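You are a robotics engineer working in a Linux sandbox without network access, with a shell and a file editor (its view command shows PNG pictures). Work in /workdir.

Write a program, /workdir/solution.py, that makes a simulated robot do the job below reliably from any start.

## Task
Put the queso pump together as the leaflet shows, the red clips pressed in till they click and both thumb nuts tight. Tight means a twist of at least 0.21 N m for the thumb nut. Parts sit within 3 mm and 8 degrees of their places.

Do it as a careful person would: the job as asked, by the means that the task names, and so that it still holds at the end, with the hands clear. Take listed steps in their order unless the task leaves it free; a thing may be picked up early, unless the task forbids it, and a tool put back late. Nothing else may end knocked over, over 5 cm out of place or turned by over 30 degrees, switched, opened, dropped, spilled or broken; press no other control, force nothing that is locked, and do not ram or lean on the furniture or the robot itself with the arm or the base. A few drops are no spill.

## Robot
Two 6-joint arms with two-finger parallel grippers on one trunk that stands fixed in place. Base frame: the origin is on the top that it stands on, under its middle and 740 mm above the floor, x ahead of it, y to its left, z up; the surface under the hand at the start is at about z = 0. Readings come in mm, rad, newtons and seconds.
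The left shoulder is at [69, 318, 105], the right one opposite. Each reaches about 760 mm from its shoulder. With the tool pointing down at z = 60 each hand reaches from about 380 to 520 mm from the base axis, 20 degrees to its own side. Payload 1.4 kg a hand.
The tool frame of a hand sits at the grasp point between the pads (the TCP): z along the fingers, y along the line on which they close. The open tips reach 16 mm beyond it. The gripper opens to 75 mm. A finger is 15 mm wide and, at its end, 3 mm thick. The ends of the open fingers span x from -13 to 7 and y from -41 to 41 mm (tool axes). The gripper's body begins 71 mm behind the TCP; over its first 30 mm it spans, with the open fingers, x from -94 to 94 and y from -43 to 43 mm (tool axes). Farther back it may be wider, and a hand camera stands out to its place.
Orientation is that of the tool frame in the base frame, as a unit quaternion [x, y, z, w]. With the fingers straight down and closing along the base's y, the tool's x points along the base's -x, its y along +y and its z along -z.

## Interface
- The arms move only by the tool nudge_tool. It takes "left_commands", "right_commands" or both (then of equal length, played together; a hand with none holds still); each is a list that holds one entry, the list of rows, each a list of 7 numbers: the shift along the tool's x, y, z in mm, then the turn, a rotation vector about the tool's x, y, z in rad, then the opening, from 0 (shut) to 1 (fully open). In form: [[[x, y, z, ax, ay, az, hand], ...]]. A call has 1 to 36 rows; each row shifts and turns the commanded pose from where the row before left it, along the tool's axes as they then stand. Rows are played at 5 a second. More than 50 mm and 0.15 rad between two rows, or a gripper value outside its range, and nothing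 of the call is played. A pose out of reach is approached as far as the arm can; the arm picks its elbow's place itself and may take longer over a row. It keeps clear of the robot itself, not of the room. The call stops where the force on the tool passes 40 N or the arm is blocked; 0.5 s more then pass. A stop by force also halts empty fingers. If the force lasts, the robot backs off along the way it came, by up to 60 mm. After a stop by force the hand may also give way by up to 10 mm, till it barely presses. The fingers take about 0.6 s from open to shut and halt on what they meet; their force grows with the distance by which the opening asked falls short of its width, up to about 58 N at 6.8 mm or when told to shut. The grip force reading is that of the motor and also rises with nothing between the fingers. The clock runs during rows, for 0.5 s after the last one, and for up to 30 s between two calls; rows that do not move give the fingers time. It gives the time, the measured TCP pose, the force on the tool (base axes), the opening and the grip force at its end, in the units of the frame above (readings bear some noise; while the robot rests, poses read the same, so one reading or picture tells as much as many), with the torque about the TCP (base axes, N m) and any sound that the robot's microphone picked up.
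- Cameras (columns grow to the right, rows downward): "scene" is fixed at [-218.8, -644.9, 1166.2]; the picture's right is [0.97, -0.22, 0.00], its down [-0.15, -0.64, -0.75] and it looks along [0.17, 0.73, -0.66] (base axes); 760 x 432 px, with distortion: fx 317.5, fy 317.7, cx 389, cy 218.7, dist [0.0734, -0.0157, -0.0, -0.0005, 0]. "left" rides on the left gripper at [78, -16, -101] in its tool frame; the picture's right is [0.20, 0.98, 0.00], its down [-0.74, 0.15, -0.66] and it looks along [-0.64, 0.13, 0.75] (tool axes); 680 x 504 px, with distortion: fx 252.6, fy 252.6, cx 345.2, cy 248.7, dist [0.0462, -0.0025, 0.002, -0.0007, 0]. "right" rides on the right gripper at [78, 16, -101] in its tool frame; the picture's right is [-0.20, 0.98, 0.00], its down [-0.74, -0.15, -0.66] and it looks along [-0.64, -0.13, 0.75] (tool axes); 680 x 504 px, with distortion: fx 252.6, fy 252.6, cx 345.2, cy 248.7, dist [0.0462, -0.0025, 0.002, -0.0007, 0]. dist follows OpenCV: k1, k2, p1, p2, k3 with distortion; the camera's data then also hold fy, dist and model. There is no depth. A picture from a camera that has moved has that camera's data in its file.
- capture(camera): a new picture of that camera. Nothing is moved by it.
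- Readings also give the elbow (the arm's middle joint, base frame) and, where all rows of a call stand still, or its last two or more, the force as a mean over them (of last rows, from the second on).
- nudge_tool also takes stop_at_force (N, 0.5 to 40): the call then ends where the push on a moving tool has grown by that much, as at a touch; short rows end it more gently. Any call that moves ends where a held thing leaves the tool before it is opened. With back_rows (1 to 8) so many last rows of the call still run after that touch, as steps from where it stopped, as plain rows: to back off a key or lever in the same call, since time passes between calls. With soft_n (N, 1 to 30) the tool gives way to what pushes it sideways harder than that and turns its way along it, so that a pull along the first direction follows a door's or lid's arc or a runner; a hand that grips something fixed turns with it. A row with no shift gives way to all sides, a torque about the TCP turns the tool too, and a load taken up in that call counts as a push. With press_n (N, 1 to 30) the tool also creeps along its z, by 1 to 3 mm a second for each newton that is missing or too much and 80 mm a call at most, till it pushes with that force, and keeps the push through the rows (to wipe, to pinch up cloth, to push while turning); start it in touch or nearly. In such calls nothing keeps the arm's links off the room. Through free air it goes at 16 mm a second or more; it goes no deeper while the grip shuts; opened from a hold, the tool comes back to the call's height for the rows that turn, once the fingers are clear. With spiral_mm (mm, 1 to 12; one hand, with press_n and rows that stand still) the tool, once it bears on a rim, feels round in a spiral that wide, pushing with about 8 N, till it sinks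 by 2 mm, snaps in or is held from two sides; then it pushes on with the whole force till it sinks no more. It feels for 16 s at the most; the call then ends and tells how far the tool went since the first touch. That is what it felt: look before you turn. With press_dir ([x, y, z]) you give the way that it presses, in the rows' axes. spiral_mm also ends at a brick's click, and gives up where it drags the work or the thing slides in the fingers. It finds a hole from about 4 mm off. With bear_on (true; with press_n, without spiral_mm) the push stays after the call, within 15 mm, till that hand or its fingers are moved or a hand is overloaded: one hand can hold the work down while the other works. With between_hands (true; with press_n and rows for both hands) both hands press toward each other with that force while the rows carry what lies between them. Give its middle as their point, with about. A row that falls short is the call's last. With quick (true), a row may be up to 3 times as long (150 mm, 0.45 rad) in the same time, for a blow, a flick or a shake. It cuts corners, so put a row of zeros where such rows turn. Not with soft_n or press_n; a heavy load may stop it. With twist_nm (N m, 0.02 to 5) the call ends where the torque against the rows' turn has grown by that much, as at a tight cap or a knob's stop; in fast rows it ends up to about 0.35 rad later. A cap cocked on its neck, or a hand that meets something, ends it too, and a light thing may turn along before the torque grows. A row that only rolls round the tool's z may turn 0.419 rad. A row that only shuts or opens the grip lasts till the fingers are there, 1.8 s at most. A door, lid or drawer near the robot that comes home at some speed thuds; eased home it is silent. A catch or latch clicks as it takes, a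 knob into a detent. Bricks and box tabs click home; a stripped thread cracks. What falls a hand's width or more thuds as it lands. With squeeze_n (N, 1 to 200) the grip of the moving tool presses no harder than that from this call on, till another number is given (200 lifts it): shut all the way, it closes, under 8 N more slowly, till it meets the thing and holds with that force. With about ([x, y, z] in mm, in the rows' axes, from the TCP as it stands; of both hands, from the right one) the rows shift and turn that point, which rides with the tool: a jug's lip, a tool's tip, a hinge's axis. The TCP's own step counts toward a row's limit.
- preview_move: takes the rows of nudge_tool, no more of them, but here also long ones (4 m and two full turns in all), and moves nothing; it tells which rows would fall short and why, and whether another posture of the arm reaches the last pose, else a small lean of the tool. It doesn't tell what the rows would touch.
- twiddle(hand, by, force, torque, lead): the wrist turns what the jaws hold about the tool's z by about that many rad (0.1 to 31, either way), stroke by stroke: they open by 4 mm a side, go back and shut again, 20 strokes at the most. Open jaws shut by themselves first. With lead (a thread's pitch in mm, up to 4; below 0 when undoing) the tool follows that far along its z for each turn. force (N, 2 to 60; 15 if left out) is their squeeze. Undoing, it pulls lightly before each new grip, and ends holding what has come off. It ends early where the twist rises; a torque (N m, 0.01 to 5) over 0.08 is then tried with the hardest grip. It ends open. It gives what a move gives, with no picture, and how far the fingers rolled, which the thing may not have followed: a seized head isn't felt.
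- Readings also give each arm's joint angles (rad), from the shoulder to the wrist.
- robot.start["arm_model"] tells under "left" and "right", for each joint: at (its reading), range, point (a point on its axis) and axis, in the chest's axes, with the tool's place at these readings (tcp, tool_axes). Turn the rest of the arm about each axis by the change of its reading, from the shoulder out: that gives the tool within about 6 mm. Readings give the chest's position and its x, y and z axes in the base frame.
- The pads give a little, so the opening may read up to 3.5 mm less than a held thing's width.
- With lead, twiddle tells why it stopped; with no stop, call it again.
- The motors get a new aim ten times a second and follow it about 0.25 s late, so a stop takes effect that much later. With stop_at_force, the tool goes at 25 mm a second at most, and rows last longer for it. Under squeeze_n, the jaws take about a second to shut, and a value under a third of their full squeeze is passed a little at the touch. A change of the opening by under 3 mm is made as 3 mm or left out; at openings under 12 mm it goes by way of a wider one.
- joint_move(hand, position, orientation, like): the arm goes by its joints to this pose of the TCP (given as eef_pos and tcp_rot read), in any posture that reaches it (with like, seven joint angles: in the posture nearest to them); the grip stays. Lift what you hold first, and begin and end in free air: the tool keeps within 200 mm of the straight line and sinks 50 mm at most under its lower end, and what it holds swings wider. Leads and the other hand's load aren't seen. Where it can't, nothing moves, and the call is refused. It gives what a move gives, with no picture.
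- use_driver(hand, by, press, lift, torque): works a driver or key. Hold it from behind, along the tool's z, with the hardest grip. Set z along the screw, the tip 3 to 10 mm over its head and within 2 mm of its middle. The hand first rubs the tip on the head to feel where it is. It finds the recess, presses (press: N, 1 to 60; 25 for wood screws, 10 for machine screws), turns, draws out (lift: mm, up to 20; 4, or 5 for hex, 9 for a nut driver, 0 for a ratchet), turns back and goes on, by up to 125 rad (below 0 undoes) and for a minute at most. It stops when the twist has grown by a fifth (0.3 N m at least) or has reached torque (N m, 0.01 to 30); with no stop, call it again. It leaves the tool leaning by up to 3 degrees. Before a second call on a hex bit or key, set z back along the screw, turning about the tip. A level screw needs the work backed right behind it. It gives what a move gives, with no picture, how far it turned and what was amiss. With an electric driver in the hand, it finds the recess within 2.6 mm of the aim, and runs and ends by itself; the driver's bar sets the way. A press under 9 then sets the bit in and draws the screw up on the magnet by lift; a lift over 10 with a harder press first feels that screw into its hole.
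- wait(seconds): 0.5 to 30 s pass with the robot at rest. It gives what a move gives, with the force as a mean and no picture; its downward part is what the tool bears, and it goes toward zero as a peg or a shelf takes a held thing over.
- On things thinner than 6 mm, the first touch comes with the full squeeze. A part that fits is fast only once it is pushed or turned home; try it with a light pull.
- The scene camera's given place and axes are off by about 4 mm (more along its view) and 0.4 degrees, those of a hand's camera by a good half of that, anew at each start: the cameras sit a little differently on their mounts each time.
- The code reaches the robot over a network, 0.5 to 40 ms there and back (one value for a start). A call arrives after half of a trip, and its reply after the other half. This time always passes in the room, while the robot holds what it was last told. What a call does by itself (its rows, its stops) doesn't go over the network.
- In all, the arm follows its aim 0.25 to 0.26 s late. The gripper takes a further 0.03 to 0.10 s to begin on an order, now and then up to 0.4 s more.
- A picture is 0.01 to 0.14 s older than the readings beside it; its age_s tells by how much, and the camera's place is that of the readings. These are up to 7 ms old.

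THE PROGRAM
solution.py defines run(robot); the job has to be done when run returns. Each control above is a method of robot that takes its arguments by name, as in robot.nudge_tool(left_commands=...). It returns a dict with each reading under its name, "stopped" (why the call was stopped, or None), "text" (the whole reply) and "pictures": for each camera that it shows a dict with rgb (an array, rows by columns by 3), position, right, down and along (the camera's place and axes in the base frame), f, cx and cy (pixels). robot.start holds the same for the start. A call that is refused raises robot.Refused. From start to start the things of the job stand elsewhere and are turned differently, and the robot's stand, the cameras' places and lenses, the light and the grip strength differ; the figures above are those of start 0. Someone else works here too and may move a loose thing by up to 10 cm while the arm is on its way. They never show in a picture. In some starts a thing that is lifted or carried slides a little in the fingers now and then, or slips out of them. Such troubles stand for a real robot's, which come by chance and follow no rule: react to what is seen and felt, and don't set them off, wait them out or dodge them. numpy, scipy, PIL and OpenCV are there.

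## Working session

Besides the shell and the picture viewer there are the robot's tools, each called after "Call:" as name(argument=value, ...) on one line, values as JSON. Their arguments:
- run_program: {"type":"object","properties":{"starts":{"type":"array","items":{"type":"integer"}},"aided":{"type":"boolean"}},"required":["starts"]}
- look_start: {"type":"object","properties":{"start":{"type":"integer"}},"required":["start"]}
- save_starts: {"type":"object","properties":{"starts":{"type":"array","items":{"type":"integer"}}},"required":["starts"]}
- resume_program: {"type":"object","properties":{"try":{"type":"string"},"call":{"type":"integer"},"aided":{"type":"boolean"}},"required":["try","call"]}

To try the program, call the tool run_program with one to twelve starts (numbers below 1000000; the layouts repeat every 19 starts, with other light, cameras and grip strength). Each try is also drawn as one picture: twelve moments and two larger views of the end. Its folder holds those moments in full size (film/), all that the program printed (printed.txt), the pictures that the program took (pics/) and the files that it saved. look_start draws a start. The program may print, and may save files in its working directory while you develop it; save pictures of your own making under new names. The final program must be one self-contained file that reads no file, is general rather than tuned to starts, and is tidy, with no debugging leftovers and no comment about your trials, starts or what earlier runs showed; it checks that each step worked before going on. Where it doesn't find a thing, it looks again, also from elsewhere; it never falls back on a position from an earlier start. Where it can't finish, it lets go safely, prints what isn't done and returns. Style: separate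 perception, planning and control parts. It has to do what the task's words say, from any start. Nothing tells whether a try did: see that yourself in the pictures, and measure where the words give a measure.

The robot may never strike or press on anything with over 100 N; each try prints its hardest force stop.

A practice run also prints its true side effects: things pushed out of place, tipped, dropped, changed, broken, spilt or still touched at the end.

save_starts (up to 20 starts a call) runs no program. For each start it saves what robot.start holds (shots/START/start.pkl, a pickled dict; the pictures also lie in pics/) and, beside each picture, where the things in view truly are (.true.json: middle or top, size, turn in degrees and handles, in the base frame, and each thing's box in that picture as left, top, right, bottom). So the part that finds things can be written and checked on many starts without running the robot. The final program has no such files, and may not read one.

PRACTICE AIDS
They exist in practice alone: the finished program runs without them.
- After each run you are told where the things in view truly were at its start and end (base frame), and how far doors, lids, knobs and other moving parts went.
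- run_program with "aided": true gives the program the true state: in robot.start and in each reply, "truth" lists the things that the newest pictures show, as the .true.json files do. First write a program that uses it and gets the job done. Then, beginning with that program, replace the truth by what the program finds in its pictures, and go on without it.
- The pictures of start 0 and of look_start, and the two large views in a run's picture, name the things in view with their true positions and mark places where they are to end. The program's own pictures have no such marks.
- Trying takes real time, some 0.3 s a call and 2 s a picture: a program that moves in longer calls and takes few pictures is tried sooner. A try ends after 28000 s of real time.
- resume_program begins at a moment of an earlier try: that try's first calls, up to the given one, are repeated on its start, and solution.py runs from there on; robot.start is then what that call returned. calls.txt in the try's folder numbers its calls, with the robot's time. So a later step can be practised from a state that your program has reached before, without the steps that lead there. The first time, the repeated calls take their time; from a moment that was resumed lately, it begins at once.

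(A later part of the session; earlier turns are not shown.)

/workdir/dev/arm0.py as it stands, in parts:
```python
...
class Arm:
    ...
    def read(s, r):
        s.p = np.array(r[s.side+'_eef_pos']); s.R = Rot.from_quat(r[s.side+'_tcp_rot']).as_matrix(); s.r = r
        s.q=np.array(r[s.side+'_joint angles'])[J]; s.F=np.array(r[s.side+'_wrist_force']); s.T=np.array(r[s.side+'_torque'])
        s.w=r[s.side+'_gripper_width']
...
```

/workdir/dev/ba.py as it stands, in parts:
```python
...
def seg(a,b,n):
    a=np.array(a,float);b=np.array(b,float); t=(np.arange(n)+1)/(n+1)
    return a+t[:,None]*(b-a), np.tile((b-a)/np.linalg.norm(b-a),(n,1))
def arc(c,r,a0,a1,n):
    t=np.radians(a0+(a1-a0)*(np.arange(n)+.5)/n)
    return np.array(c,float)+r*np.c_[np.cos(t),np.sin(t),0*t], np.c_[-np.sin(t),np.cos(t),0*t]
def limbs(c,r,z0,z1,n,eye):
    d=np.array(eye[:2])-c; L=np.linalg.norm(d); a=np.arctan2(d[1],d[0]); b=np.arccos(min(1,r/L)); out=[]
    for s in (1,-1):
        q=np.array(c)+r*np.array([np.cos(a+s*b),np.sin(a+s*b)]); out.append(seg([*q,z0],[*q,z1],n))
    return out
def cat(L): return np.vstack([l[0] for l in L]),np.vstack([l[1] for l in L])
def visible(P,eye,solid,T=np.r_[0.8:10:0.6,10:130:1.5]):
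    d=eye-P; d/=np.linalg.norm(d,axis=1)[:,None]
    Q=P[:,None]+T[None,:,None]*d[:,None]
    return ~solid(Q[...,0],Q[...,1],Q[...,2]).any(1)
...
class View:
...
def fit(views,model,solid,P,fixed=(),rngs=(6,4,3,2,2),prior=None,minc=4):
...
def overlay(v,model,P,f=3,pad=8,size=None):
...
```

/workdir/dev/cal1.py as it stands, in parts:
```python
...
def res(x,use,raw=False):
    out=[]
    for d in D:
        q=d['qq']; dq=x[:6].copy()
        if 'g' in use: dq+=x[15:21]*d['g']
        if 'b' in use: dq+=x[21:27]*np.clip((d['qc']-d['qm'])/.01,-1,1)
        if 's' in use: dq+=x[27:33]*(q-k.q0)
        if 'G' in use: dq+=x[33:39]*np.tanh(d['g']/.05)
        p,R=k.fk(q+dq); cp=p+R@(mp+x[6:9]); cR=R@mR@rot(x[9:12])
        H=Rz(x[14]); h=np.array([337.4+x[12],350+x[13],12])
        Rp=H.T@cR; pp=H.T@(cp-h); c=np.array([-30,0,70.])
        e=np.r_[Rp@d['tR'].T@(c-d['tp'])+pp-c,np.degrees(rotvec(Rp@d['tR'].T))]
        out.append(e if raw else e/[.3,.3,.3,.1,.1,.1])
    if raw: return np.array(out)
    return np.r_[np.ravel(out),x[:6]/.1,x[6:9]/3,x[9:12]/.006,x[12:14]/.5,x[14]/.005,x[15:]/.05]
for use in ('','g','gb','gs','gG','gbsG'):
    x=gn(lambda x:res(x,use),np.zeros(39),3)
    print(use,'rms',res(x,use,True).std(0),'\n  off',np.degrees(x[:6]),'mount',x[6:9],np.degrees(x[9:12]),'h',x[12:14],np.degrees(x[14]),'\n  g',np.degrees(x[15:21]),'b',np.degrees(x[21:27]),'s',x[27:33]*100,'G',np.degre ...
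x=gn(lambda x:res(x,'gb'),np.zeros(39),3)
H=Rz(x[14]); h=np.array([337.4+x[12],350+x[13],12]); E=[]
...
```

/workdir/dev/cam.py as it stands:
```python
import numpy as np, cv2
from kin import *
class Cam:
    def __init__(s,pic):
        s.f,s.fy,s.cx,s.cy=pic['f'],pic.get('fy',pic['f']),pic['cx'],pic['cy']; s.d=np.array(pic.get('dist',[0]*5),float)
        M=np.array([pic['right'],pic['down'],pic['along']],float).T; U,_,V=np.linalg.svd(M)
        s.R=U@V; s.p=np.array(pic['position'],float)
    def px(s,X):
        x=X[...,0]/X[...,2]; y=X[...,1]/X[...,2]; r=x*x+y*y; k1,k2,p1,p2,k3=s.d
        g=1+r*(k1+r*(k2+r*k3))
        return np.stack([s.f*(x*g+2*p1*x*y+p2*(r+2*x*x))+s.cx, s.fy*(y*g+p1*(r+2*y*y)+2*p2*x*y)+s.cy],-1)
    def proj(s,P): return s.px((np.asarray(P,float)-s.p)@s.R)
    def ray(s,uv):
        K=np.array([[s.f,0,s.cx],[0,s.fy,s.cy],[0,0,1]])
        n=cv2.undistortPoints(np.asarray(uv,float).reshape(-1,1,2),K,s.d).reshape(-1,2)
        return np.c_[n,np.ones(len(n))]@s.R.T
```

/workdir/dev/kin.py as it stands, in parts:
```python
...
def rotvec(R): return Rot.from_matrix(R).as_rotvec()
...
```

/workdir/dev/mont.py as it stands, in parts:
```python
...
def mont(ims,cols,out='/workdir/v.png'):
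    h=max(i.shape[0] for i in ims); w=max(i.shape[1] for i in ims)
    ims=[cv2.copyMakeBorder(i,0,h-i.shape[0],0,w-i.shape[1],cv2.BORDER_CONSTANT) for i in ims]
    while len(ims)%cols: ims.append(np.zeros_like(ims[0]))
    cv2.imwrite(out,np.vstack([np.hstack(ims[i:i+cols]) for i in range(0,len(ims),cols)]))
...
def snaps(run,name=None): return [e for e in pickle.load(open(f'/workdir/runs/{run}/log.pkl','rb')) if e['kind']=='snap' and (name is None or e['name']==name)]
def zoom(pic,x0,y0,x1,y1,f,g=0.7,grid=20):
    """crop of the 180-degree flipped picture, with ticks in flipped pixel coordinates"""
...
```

```bash
cd /workdir/dev; cat >> cal1.py <<'EOF'
pickle.dump((x,mp,mR),open('x11.pkl','wb'))
EOF
OMP_NUM_THREADS=1 python3 cal1.py >/dev/null; cat > ba3.py <<'EOF'
from ba import *
import ba
st=pickle.load(open('../shots/11/start.pkl','rb')); k=Kin(st['arm_model']['left'],np.array([0,0,105.]))
x,mp,mR=pickle.load(open('x11.pkl','rb'))
def grav(q):
    p,R,P,A=k.fk(q,True)
    pts=[(1,(P[1]+P[2])/2,1.47),(2,(P[2]+P[3])/2,.98),(3,(P[3]+P[4])/2,.47),(4,P[5],.4),(5,p-R[:,2]*100,.7)]
    return np.array([sum(np.cross(c-P[i],[0,0,-9.81e-3*m])@A[i] for j,c,m in pts if j>=i) for i in range(6)])
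def campose(e):
    q=e['q']; qc=k.ik(e['cp'],e['cR'],q)[0]
    p,R=k.fk(q+x[:6]+x[15:21]*grav(q)+x[21:27]*np.clip((qc-q)/.01,-1,1))
    return R@mR@rot(x[9:12]),p+R@(mp+x[6:9])
class NS:
    def __init__(s,P): s.__dict__=P
def cyl(c,r,z0,z1,eye,n=28,bottom=True): return [arc([*c,z1],r,0,360,n),*([arc([*c,z0],r,0,360,n)] if bottom else []),*limbs(np.array(c),r,z0,z1,5,eye)]
def poly(pts,z,n): return [seg([*a,z],[*b,z],n) for a,b in zip(pts,pts[1:]+pts[:1])]
def sq(a,z,n=4): return poly([(a,a),(-a,a),(-a,-a),(a,-a)],z,n)
def incyl(u,v,z,c,r,z0,z1): return (np.hypot(u-c[0],v-c[1])<r-.25)&(z>z0+.05)&(z<z1-.05)
C4=[(1,1),(1,-1),(-1,1),(-1,-1)]
def m_ring(P,eye): P=NS(P); return cat(cyl([0,0],P.R,0,P.h,eye,40)+[arc([0,0,P.h],P.r,0,360,20)])
def s_ring(P,u,v,z): P=NS(P); return incyl(u,v,z,(0,0),P.R,0,P.h)
def m_rotor(P,eye):
    P=NS(P); L=cyl([0,0],P.R,0,P.hd,eye,50)+cyl([0,0],P.Rh,P.hd,P.hh,eye)+sq(P.s,P.hh)
    for a,b in C4: L+=[arc([a*P.a,b*P.a,P.hp],P.rt,0,360,8),*limbs(np.array([a*P.a,b*P.a]),P.rp,P.hd,P.hp-3,8,eye)]
    return cat(L)
def s_rotor(P,u,v,z): P=NS(P); return incyl(u,v,z,(0,0),P.R,0,P.hd)|incyl(u,v,z,(0,0),P.Rh,0,P.hh)|incyl(abs(u),abs(v),z,(P.a,P.a),P.rp,0,P.hp-1)
def m_ret(P,eye):
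    P=NS(P); L=cyl([0,0],P.Rh,0,P.hh,eye,bottom=False)+sq(P.s,P.hh)
    for a,b in C4:
        L+=cyl([a*P.a,b*P.a],P.Re,0,P.he,eye,18)+[arc([a*P.a,b*P.a,P.he],P.re,0,360,10)]
        d=np.array([a,b,0])/2**.5; n=np.array([-b,a,0])/2**.5
        for s in (1,-1): L.append(seg(d*10+s*n*P.w+[0,0,P.he],d*16+s*n*P.w+[0,0,P.he],2))
    return cat(L)
def s_ret(P,u,v,z): P=NS(P); return incyl(u,v,z,(0,0),P.Rh,0,P.hh)|incyl(abs(u),abs(v),z,(P.a,P.a),P.Re,0,P.he)|((abs(abs(u)-abs(v))<P.w*1.3)&(abs(u)<P.a)&(z>0)&(z<P.he-.1))
def m_nut(P,eye): P=NS(P); return cat(cyl([0,0],P.R,P.hc,P.h,eye,40)+cyl([0,0],P.Rc,0,P.hc,eye)+[arc([0,0,P.h],P.r,0,360,14)])
def s_nut(P,u,v,z): P=NS(P); return incyl(u,v,z,(0,0),P.R,P.hc,P.h)|incyl(u,v,z,(0,0),P.Rc,0,P.h)
def m_clip(P,eye):
    P=NS(P); o=[(P.W,P.h),(P.W,P.c),(P.W-P.c2,0),(P.w,0),(P.w,P.n)]; o=o+[(-a,b) for a,b in o[::-1]]; L=[]
    for (a,b),n in zip(zip(o,o[1:]+o[:1]),(12,1,2,6,6,6,2,1,12,12)):
        for s in (1,-1): L.append(seg([a[0],s*P.t,a[1]],[b[0],s*P.t,b[1]],n))
        L.append(seg([a[0],-P.t,a[1]],[a[0],P.t,a[1]],4))
    return cat(L)
def s_clip(P,u,v,z): P=NS(P); return (abs(u)<P.W-.2)&(abs(v)<P.t-.2)&(z>1)&(z<P.h-.2)&((abs(u)>P.w+.2)|(z>P.n+.2))
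def m_cover(P,eye):
    P=NS(P); L=poly([(P.u0,P.W),(P.u0,-P.W),(P.u1,-P.W),(P.u1,P.W)],P.h,25)+poly([(P.u0,P.W),(P.u0,-P.W),(P.u1,-P.W),(P.u1,P.W)],P.h0,15)
    hp=[(P.uh+P.t,P.l),(P.uh-P.t,P.l),(P.uh-P.t,-P.l),(P.uh+P.t,-P.l)]; L+=poly(hp,P.hh,8)+poly(hp,P.h,8)+[seg([*a,P.h],[*a,P.hh],5) for a in hp]
    for s in (1,-1): L+=[arc([0,s*P.vh,P.h],P.r,0,360,12),seg([P.us,s*P.Ro,P.h0],[0,s*P.Ro,P.h0],10),seg([P.us,s*P.Ri,P.h0],[0,s*P.Ri,P.h0],10),seg([P.us,s*P.Ro,0],[P.us,s*P.Ro,P.h0],4)]
    return cat(L+[seg([P.us,-P.Ro,0],[P.us,P.Ro,0],15)])
def s_cover(P,u,v,z): P=NS(P); return ((abs(u-P.uh)<P.t-.2)&(abs(v)<P.l-.2)&(z>P.h)&(z<P.hh-.2))|((u>P.u0+.3)&(u<P.u1-.3)&(abs(v)<P.W-.3)&(z>P.h0-3)&(z<P.h0-1))
def go(name,idx,m,s,P,R0,t0,fixed=(),flat=True,rngs=(5,4,3,2,2),sr=8,minc=4):
    S=snaps('005_start11',name); V=[]
    for i in idx:
        e=S[i]; cR,cp=campose(e); best=None; c=Cam(e['pic'])
        g=e['pic']['rgb'].astype('f4'); gx=cv2.GaussianBlur(cv2.Sobel(g,-1,1,0),(0,0),.8); gy=cv2.GaussianBlur(cv2.Sobel(g,-1,0,1),(0,0),.8)
        for Rh in R0:
          R=Rh.T@cR; p=Rh.T@(cp-t0); X,T=m(P,p); vis=visible(X,p,lambda a,b,c:s(P,a,b,c)); X=X[vis];T=T[vis]
          for dx in np.arange(-sr,sr+.1,1):
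            for dy in np.arange(-sr,sr+.1,1):
                pp=p-Rh.T@[dx,dy,0]; uv=c.px((X-pp)@R); t=c.px((X+.1*T-pp)@R)-uv; t/=np.linalg.norm(t,axis=1)[:,None]; j=np.clip(uv+.5,0,[679,503]).astype(int)
                sc=np.minimum(np.linalg.norm(gx[j[:,1],j[:,0]]*-t[:,1:]+gy[j[:,1],j[:,0]]*t[:,:1],axis=1),150).mean()
                if best is None or sc>best[0]: best=(sc,pp,R,dx,dy)
        v=View(e['pic'],best[2],best[1]); v.p0=best[1]; v.R0=best[2]; V.append(v); print(best[3:],end=' ')
    pr=(lambda v,R,p: np.r_[(p[2]-v.p0[2])/1.,np.degrees(rotvec(R@v.R0.T))/[.3,.3,20]]*.3) if flat else None
    print(name); fit(V,m,s,P,fixed,rngs=rngs,prior=pr,minc=minc); return [overlay(v,m,P,size=330 if name!='cover' else 660) for v in V[:2]]
if __name__=='__main__':
    I=[np.eye(3)]; ims=[]
    ims+=go('bush',(0,1,2),m_ring,s_ring,dict(R=17,r=8,h=7),I,[233,473,12])
    ims+=go('roller',(0,1,2,3,4),m_ring,s_ring,dict(R=9,r=3.5,h=20),I,[260,673,12])
    ims+=go('rotor',(0,1,2,3),m_rotor,s_rotor,dict(R=29,hd=4,Rh=10,hh=18,s=5.5,a=15,hp=34,rt=2,rp=2.8),I,[311,500,12])
    ims+=go('nut',(0,1,2,3,4),m_nut,s_nut,dict(R=15,hc=5,h=18,Rc=8,r=3.3),I,[304,107,12])
    ims+=go('clip2',(0,1,2,3,4),m_clip,s_clip,dict(W=16,h=33,c=2,c2=2,w=8,n=15,t=6),[Rz(np.pi/2)],[226,135,12])
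    Rs=[Rz(a)@Ry(-np.radians(28))@Rz(b) for a in (-.15,0,.15) for b in np.radians(np.arange(0,90,10))]
    ims+=go('ret',(0,1,2,3,4),m_ret,s_ret,dict(Rh=10.5,hh=20,s=5.5,a=15,Re=7,he=5,re=3.5,w=3.5),Rs,[166,570,12],fixed=('hh',),flat=False,sr=5)
    mont(ims,6)
EOF
time OMP_NUM_THREADS=1 python3 ba3.py
```

```text
(np.float64(-8.0), np.float64(3.0)) (np.float64(-8.0), np.float64(6.0)) (np.float64(-5.0), np.float64(4.0)) bush
mad [0.08, 0.19, 0.3]
R=18.64, r=8.78, h=0.11
(np.float64(-6.0), np.float64(6.0)) (np.float64(-8.0), np.float64(8.0)) (np.float64(-8.0), np.float64(-4.0)) (np.float64(-5.0), np.float64(4.0)) (np.float64(-6.0), np.float64(-2.0)) roller
mad [0.36, 0.67, 0.35, 0.8, 0.33]
R=9.08, r=3.38, h=18.52(+-0.3)
(np.float64(-8.0), np.float64(2.0)) (np.float64(-8.0), np.float64(-2.0)) (np.float64(-8.0), np.float64(-1.0)) (np.float64(-8.0), np.float64(-1.0)) rotor
mad [0.23, 0.22, 0.21, 0.23]
R=30.63, hd=-0.02, Rh=11.03, hh=18.84(+-0.2), s=5.51, a=15.46, hp=32.49(+-0.2), rt=1.08, rp=2.70
(np.float64(-8.0), np.float64(-8.0)) (np.float64(-8.0), np.float64(-8.0)) (np.float64(-3.0), np.float64(2.0)) (np.float64(-1.0), np.float64(-7.0)) (np.float64(-8.0), np.float64(8.0)) nut
mad [0.22, 0.14, 0.5, 0.37, 0.44]
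R=16.43(+-0.2), hc=-6.27(+-1.5), h=8.06(+-1.3), Rc=8.00(+-2.1), r=3.31
(np.float64(-1.0), np.float64(-5.0)) (np.float64(-8.0), np.float64(-8.0)) (np.float64(-1.0), np.float64(-2.0)) (np.float64(-1.0), np.float64(-6.0)) (np.float64(2.0), np.float64(3.0)) clip2
mad [0.11, 0.15, 0.11, 0.14, 0.06]
W=16.41, h=33.37(+-0.3), c=1.11(+-0.3), c2=0.60(+-0.2), w=8.51, n=15.03(+-0.2), t=5.99
(np.float64(-4.0), np.float64(4.0)) (np.float64(-5.0), np.float64(5.0)) (np.float64(-5.0), np.float64(3.0)) (np.float64(-5.0), np.float64(5.0)) (np.float64(-5.0), np.float64(5.0)) ret
mad [0.29, 0.38, 0.42, 0.46, 0.36]
Rh=9.69, s=4.90, a=14.07, Re=6.50, he=5.65, re=3.77, w=3.70
real	0m8.919s
user	0m8.601s
sys	0m0.308s
```

View /workdir/v.png

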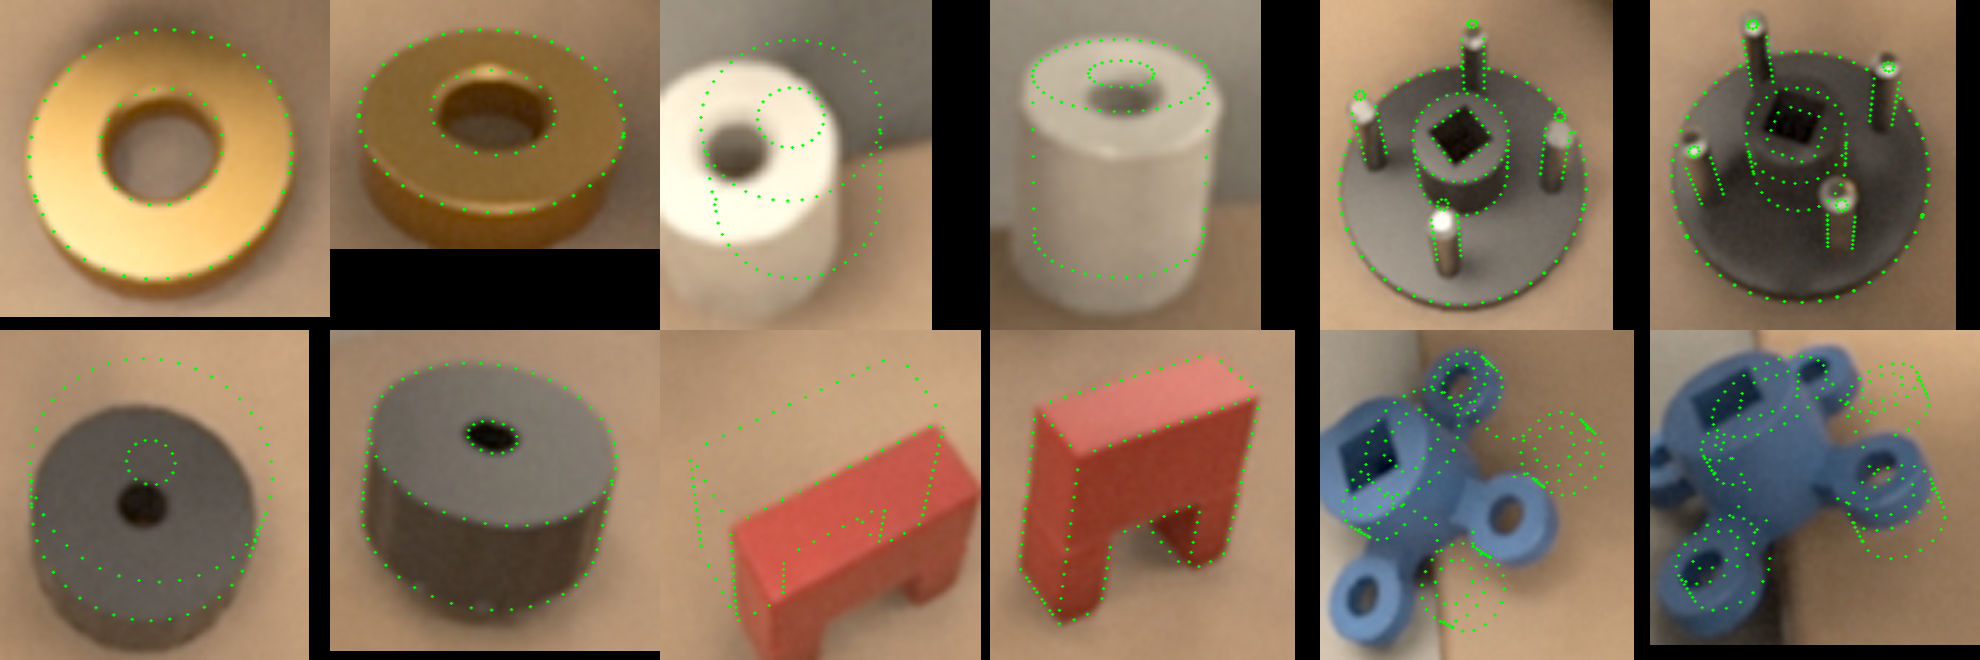

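```bash
cd /workdir/dev; python3 - <<'EOF'
s=open('ba3.py').read()
s=s.replace("for dx in np.arange(-sr,sr+.1,1):","for dx in np.arange(-sr,sr+.1,1)-10:").replace("print(best[3:],end=' ')","print(np.array(best[3:]),end=' ')").replace("sr=8,","sr=11,").replace("sr=5)","sr=7)").replace("rngs=(5,4,3,2,2)","rngs=(3,3,2,2,2)")
open('ba3.py','w').write(s)
EOF
time OMP_NUM_THREADS=1 python3 ba3.py
```

```text
[-11.   1.] [-12.   2.] [-14.  -2.] bush
mad [0.12, 0.16, 0.2]
R=17.67, r=8.48, h=9.31
[-12.   3.] [-12.   3.] [-12.   1.] [-11.   2.] [-12.  -1.] roller
mad [0.15, 0.14, 0.1, 0.17, 0.16]
R=9.72, r=3.18, h=18.93
[-12.  -2.] [-11.   0.] [-12.  -1.] [-11.   0.] rotor
mad [0.2, 0.26, 0.18, 0.29]
R=29.43, hd=0.56, Rh=10.29, hh=14.14(+-0.2), s=6.46, a=14.79, hp=32.62(+-0.2), rt=1.58, rp=2.75
[-13.  -6.] [-13.  -5.] [-14.  -4.] [-13.  -5.] [-12.  -3.] nut
mad [0.1, 0.16, 0.14, 0.13, 0.11]
R=14.87(+-0.2), hc=4.28(+-1.4), h=17.12(+-1.3), Rc=8.00(+-2.1), r=3.18
[-12.  -5.] [-12.  -5.] [-13.  -3.] [-13.  -6.] [-13.  -3.] clip2
mad [0.15, 0.1, 0.16, 0.18, 0.2]
W=15.90, h=32.79(+-0.2), c=1.50(+-0.3), c2=1.40(+-0.4), w=8.07, n=15.08(+-0.2), t=5.82
[-12.   2.] [-12.   5.] [-15.   4.] [-12.   1.] [-14.   3.] ret
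mad [0.21, 0.22, 0.2, 0.21, 0.23]
Rh=11.58, s=5.25, a=15.14, Re=7.44, he=5.60, re=3.42, w=4.23
real	0m11.511s
user	0m11.275s
sys	0m0.228s
```

View /workdir/v.png

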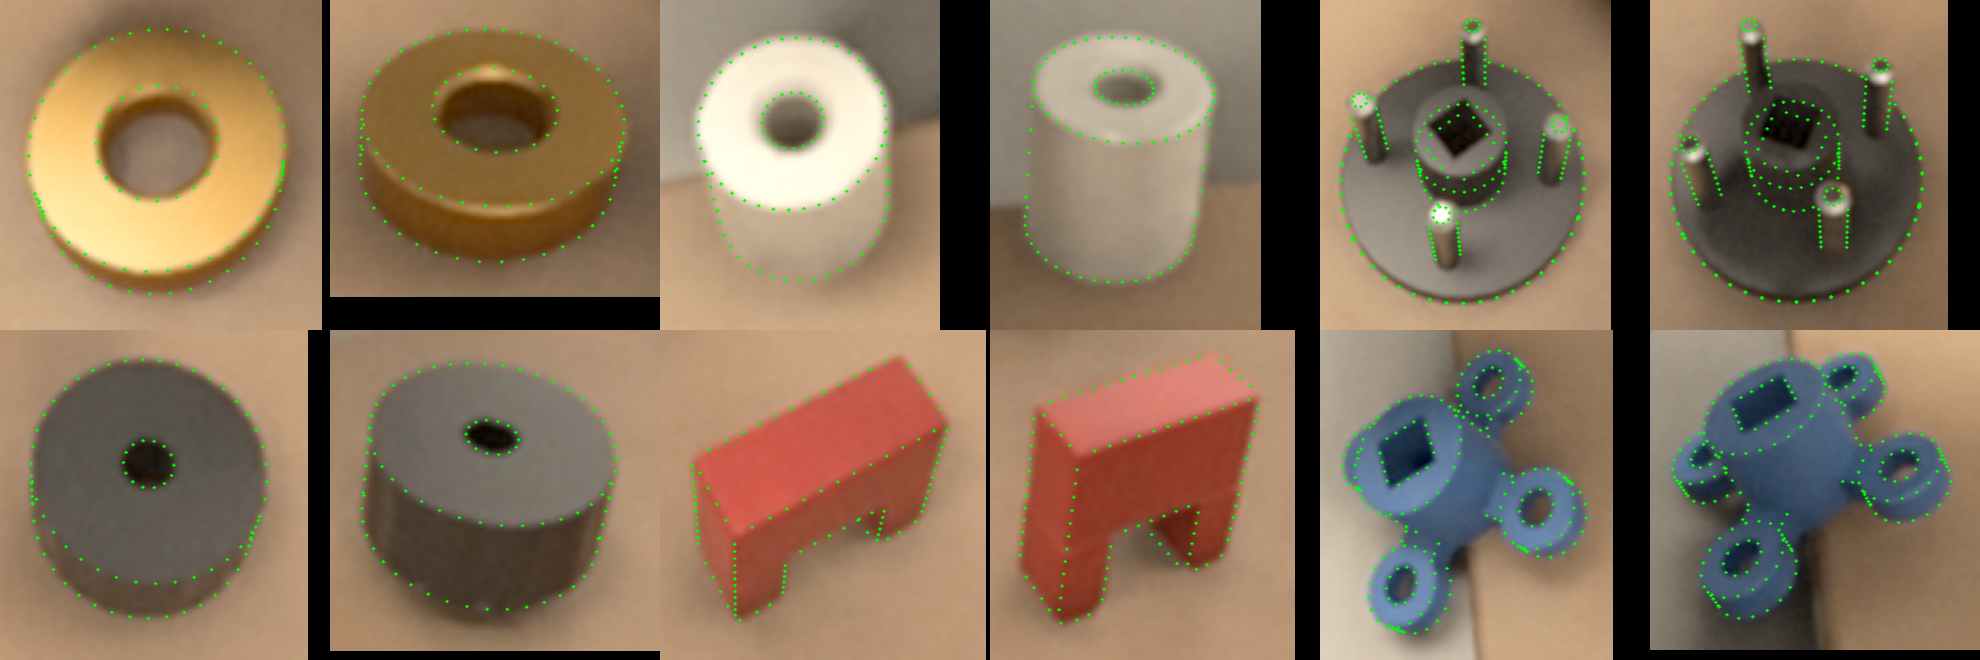

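```bash
cd /workdir/dev; python3 -c "
from mont import *
S=snaps('005_start11','finger'); O=snaps('005_start11','other')
mont([zoom(S[0]['pic'],130,70,580,320,2.2,.45),zoom(S[2]['pic'],130,70,580,320,2.2,.45),np.hstack([zoom(O[0]['pic'],230,260,380,410,3.3,.45),zoom(O[1]['pic'],200,260,350,410,3.3,.45)]),np.hstack([zoom(O[2]['pic'],160,250,345,400,3.3,.45),zoom(S[5]['pic'],280,150,390,300,3.3,.45)])],2)
"
```

```text
(no output)
```

View /workdir/v.png

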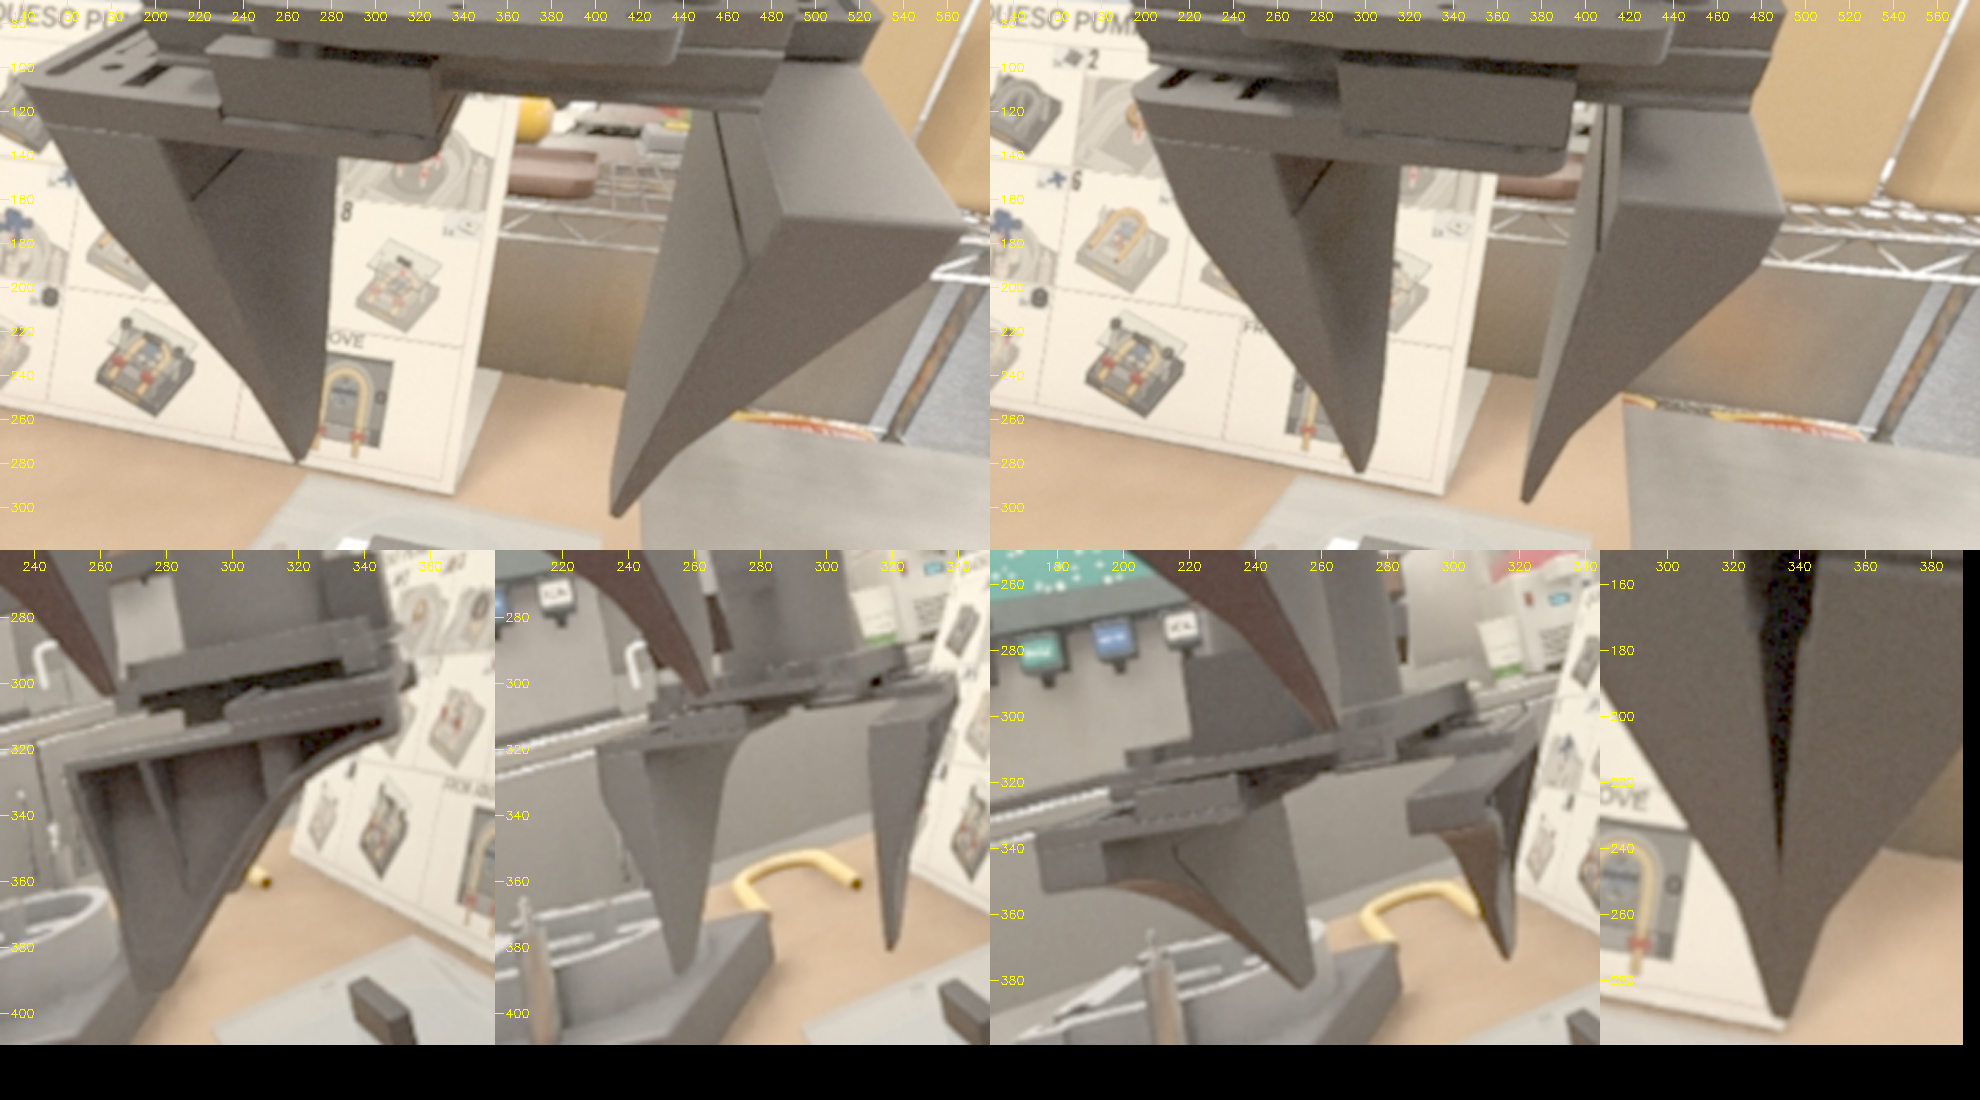

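```bash
cd /workdir/dev; cat > fing.py <<'EOF'
from ba3 import *
S=snaps('005_start11','finger'); c=Cam(S[0]['pic']); c.R=mR@rot(x[9:12]); c.p=mp+x[6:9]; print(c.p)
def ray(X,Y,xo): return c.ray([[679-(130+(X-xo)/2.2-.5),503-(70+Y/2.2-.5)]])[0]
for name,s,a,b in [('tip in',-1,(611,516),(1522,501)),('tip out',-1,(622,517),(1530,502)),('kink',-1,(680,445),(1567,441)),('base in',-1,(784,217),(1619,208)),('base out',-1,(962,228),(1785,215)),('kink2',-1,(935,278),(1763,266)),('seam',-1,(747,268),(1601,251)),
  ('tip',1,(296,463),(1360,472)),('tip back',1,(318,420),(1377,435)),('kink',1,(255,400),(1322,410)),('kink2',1,(85,190),(1175,212)),('b0',1,(55,125),(1153,140)),('b1',1,(24,88),(1133,99)),('seam',1,(190,202),(1293,217)),('carr',1,(425,162),(1558,175))]:
    r1=ray(*a,0); r2=ray(*b,990); o1=c.p-[0,s*74.9/2,0]; o2=c.p-[0,s*37.8/2,0]
    t=np.linalg.lstsq(np.c_[r1,-r2],o2-o1,rcond=None)[0]; print(name,s,(o1+t[0]*r1+o2+t[1]*r2)/2)
for X,Y in ((296,463),(303,461),(318,420),(328,330),(337,160),(190,202),(160,140),(265,385),(243,148)):
    r=ray(X,Y,0); print((X,Y),c.p+r*(37.45-c.p[1])/r[1])
for X,Y in ((611,516),(610,480),(640,330),(692,112),(747,268),(655,440)):
    r=ray(X,Y,0); print((X,Y),c.p+r*(-37.45-c.p[1])/r[1])
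EOF
python3 fing.py; python3 - <<'EOF'
s=open('cal1.py').read()
s=s.replace("350+x[13],12])\n        Rp","350+x[13],12+x[39]])\n        if 't' in use: H=rot([x[40],x[41],0])@H\n        Rp").replace("np.zeros(39)","np.zeros(48)").replace("x[12:14]/.5,x[14]/.005,x[15:]/.05","x[12:14]/15,x[14]/.05,x[15:39]/.05,x[39]/15,x[40:42]/.02,x[42:]/3")
s=s.replace("p,R=k.fk(q+dq);","p,R,P,A=k.fk(q+dq,True); u=lambda v:v/np.linalg.norm(v)\n        if 'l' in use: p=p+x[42]*u(P[2]-P[1])+x[43]*u(P[3]-P[2])+x[44]*u(P[4]-P[3])+x[45]*A[1]\n        pass;")
s=s.replace("('','g','gb','gs','gG','gbsG')","('','b','gb','gbt','gbl','gbG')").replace("'G',np.degrees(x[33:])","'G',np.degrees(x[33:39]),'z',x[39],np.degrees(x[40:42]),x[42:]")
s=s[:s.index("x=gn(lambda x:res(x,'gb')")]
open('cal2.py','w').write(s)
EOF
OMP_NUM_THREADS=1 python3 cal2.py | tail -18
```

```text
[  78.02  -15.02 -100.38]
tip in -1 [ 5.03 -0.71 15.74]
tip out -1 [ 7.1  -2.41 12.15]
kink -1 [  9.44  -6.2  -17.08]
base in -1 [  6.85  -5.1  -62.01]
base out -1 [  3.85 -25.9  -61.02]
kink2 -1 [  7.39 -24.97 -55.9 ]
seam -1 [  4.57  -4.52 -53.49]
tip 1 [ 8.61  0.43 10.41]
tip back 1 [-3.76 -0.46  9.88]
kink 1 [ 3.15  9.36 -4.29]
kink2 1 [  0.66  28.27 -50.22]
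b0 1 [ -1.45  29.03 -60.46]
b1 1 [  3.03  26.16 -67.88]
seam 1 [  6.21   4.08 -54.8 ]
carr 1 [  7.88 -34.44 -65.87]
(296, 463) [ 9.52 37.45  9.8 ]
(303, 461) [ 6.69 37.45 12.88]
(318, 420) [-4.89 37.45 10.62]
(328, 330) [-20.83  37.45  -6.34]
(337, 160) [-43.59  37.45 -38.92]
(190, 202) [ 11.34  37.45 -58.14]
(160, 140) [ 12.39  37.45 -67.23]
(265, 385) [ 10.19  37.45 -18.31]
(243, 148) [ -6.19  37.45 -58.11]
(611, 516) [  7.34 -37.45  12.27]
(610, 480) [ -3.93 -37.45  14.23]
(640, 330) [-25.47 -37.45 -15.35]
(692, 112) [-45.08 -37.45 -54.11]
(747, 268) [ 16.98 -37.45 -61.19]
(655, 440) [ 13.11 -37.45 -23.49]
 rms [0.76 0.93 0.55 0.22 0.26 0.24] 
  off [-0.21 -0.05  0.05  2.94 -1.09  2.72] mount [-0.24  0.9  -2.88] [0.   0.19 0.12] h [-13.72  -2.17] -0.1079441002337013 
  g [0. 0. 0. 0. 0. 0.] b [0. 0. 0. 0. 0. 0.] s [0. 0. 0. 0. 0. 0.] G [0. 0. 0. 0. 0. 0.] z 4.461681649180805 [0. 0.] [0. 0. 0. 0. 0. 0.]
b rms [0.65 0.7  0.5  0.2  0.25 0.16] 
  off [-0.18 -0.03  0.26  2.73 -1.07  2.78] mount [-0.26  0.94 -2.83] [-0.01  0.17  0.1 ] h [-13.49  -2.22] -0.08117976402229836 
  g [-0.  0. -0. -0.  0.  0.] b [-0.34 -0.06 -0.07 -0.09 -0.08 -0.2 ] s [0. 0. 0. 0. 0. 0.] G [0. 0. 0. 0. 0. 0.] z 3.4780770131687806 [0. 0.] [0. 0. 0. 0. 0. 0.]
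gb rms [0.54 0.72 0.41 0.19 0.18 0.15] 
  off [-0.22 -0.48 -1.46  2.69 -1.08  2.7 ] mount [-0.24  0.99 -2.02] [0.05 0.17 0.1 ] h [-14.03  -2.22] -0.11124308016553895 
  g [0.   0.08 0.36 0.12 0.13 0.25] b [-0.33 -0.12 -0.07 -0.06 -0.09 -0.19] s [0. 0. 0. 0. 0. 0.] G [0. 0. 0. 0. 0. 0.] z 2.4109664870386776 [0. 0.] [0. 0. 0. 0. 0. 0.]
gbt rms [0.53 0.73 0.39 0.18 0.17 0.15] 
  off [-0.18 -0.26 -1.54  2.73 -0.97  2.67] mount [-0.1   0.91 -1.63] [0.08 0.17 0.1 ] h [-14.63  -1.93] -0.16970540563859893 
  g [0.   0.08 0.36 0.2  0.34 0.12] b [-0.33 -0.12 -0.06 -0.06 -0.1  -0.21] s [ 0.  0.  0. -0.  0.  0.] G [-0.  0.  0. -0. -0.  0.] z 1.1850655159021921 [0.08 0.27] [0. 0. 0. 0. 0. 0.]
gbl rms [0.47 0.69 0.38 0.18 0.17 0.15] 
  off [-0.19 -1.01 -2.26  3.67 -1.07  2.72] mount [-0.16  0.89 -2.22] [0.04 0.15 0.09] h [-13.61  -1.96] -0.13284748554265483 
  g [0.   0.11 0.41 0.21 0.05 0.2 ] b [-0.34 -0.11 -0.08 -0.12 -0.09 -0.2 ] s [ 0. -0.  0.  0.  0. -0.] G [ 0. -0.  0. -0.  0.  0.] z 3.7265418001379915 [-0. -0.] [-1.14  1.84  2.53  0.36  0.    0.  ]
gbG rms [0.5  0.7  0.31 0.18 0.13 0.15] 
  off [-0.22 -0.62  0.3   2.38 -1.07  2.71] mount [-0.2   1.02 -2.32] [0.03 0.16 0.09] h [-14.31  -2.23] -0.11554910003191961 
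  g [ 0.    0.02  0.07  0.22  0.25 -0.6 ] b [-0.33 -0.03 -0.04 -0.04 -0.08 -0.18] s [ 0.  0.  0. -0.  0. -0.] G [ 0.    0.29  0.07  0.08 -0.04  0.11] z 1.5780198018450486 [0. 0.] [0. 0. 0. 0. 0. 0.]
```

```bash
cd /workdir/dev; cat > ba4.py <<'EOF'
from ba3 import *
I=[np.eye(3)]
ims=go('cover',(0,1,2,3,4),m_cover,s_cover,dict(u0=-60,u1=60,W=86,h=28,h0=24,uh=0,t=5,l=25,hh=47,vh=72,r=4,us=-60,Ro=55,Ri=51),I,[409,131,12],sr=6,rngs=(5,4,4,3,2,2),minc=2.5,fixed=('vh',))
S=snaps('005_start11','tube'); ims.append(zoom(S[0]['pic'],100,200,500,500,1.6))
mont(ims,3)
go('rotor',(0,1,2,3),m_rotor,s_rotor,dict(R=29,hd=4,Rh=10.7,hh=18,s=5.5,a=15,hp=34,rt=2,rp=2.8),I,[311,500,12],sr=4,rngs=(2,1.5,1.5,1.5),fixed=('R','hd'))
go('roller',(0,1,2,3,4),m_ring,s_ring,dict(R=9.3,r=3.3,h=20),I,[260,673,12],sr=4,rngs=(2,1.5,1.5,1.5),fixed=('h',),flat=False)
go('bush',(0,1),m_ring,s_ring,dict(R=17.5,r=8,h=9),I,[233,473,12],sr=4,rngs=(2,1.5,1.5,1.5))
EOF
time OMP_NUM_THREADS=1 python3 ba4.py
```

```text
[-10.  -1.] [-11.  -1.] [-10.  -1.] [-10.   0.] [-10.  -1.] cover
mad [0.1, 0.16, 0.11, 0.14, 0.13]
u0=-59.81, u1=59.86, W=86.02, h=28.14(+-0.2), h0=23.52(+-0.2), uh=0.26, t=5.37, l=23.38, hh=45.31(+-0.2), r=3.76, us=-59.95, Ro=55.99, Ri=51.96
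[-12.  -2.] [-11.   0.] [-12.  -1.] [-11.   0.] rotor
mad [0.25, 0.2, 0.14, 0.23]
Rh=10.21, hh=15.81(+-0.2), s=6.00, a=14.86, hp=32.74, rt=1.61, rp=2.78
[-12.   3.] [-12.   3.] [-12.   1.] [-11.   2.] [-12.  -1.] roller
mad [0.16, 0.13, 0.11, 0.14, 0.15]
R=10.14, r=3.32
[-11.   1.] [-12.   1.] bush
mad [0.1, 0.17]
R=17.63, r=8.39, h=9.24
real	0m4.824s
user	0m4.346s
sys	0m0.316s
```

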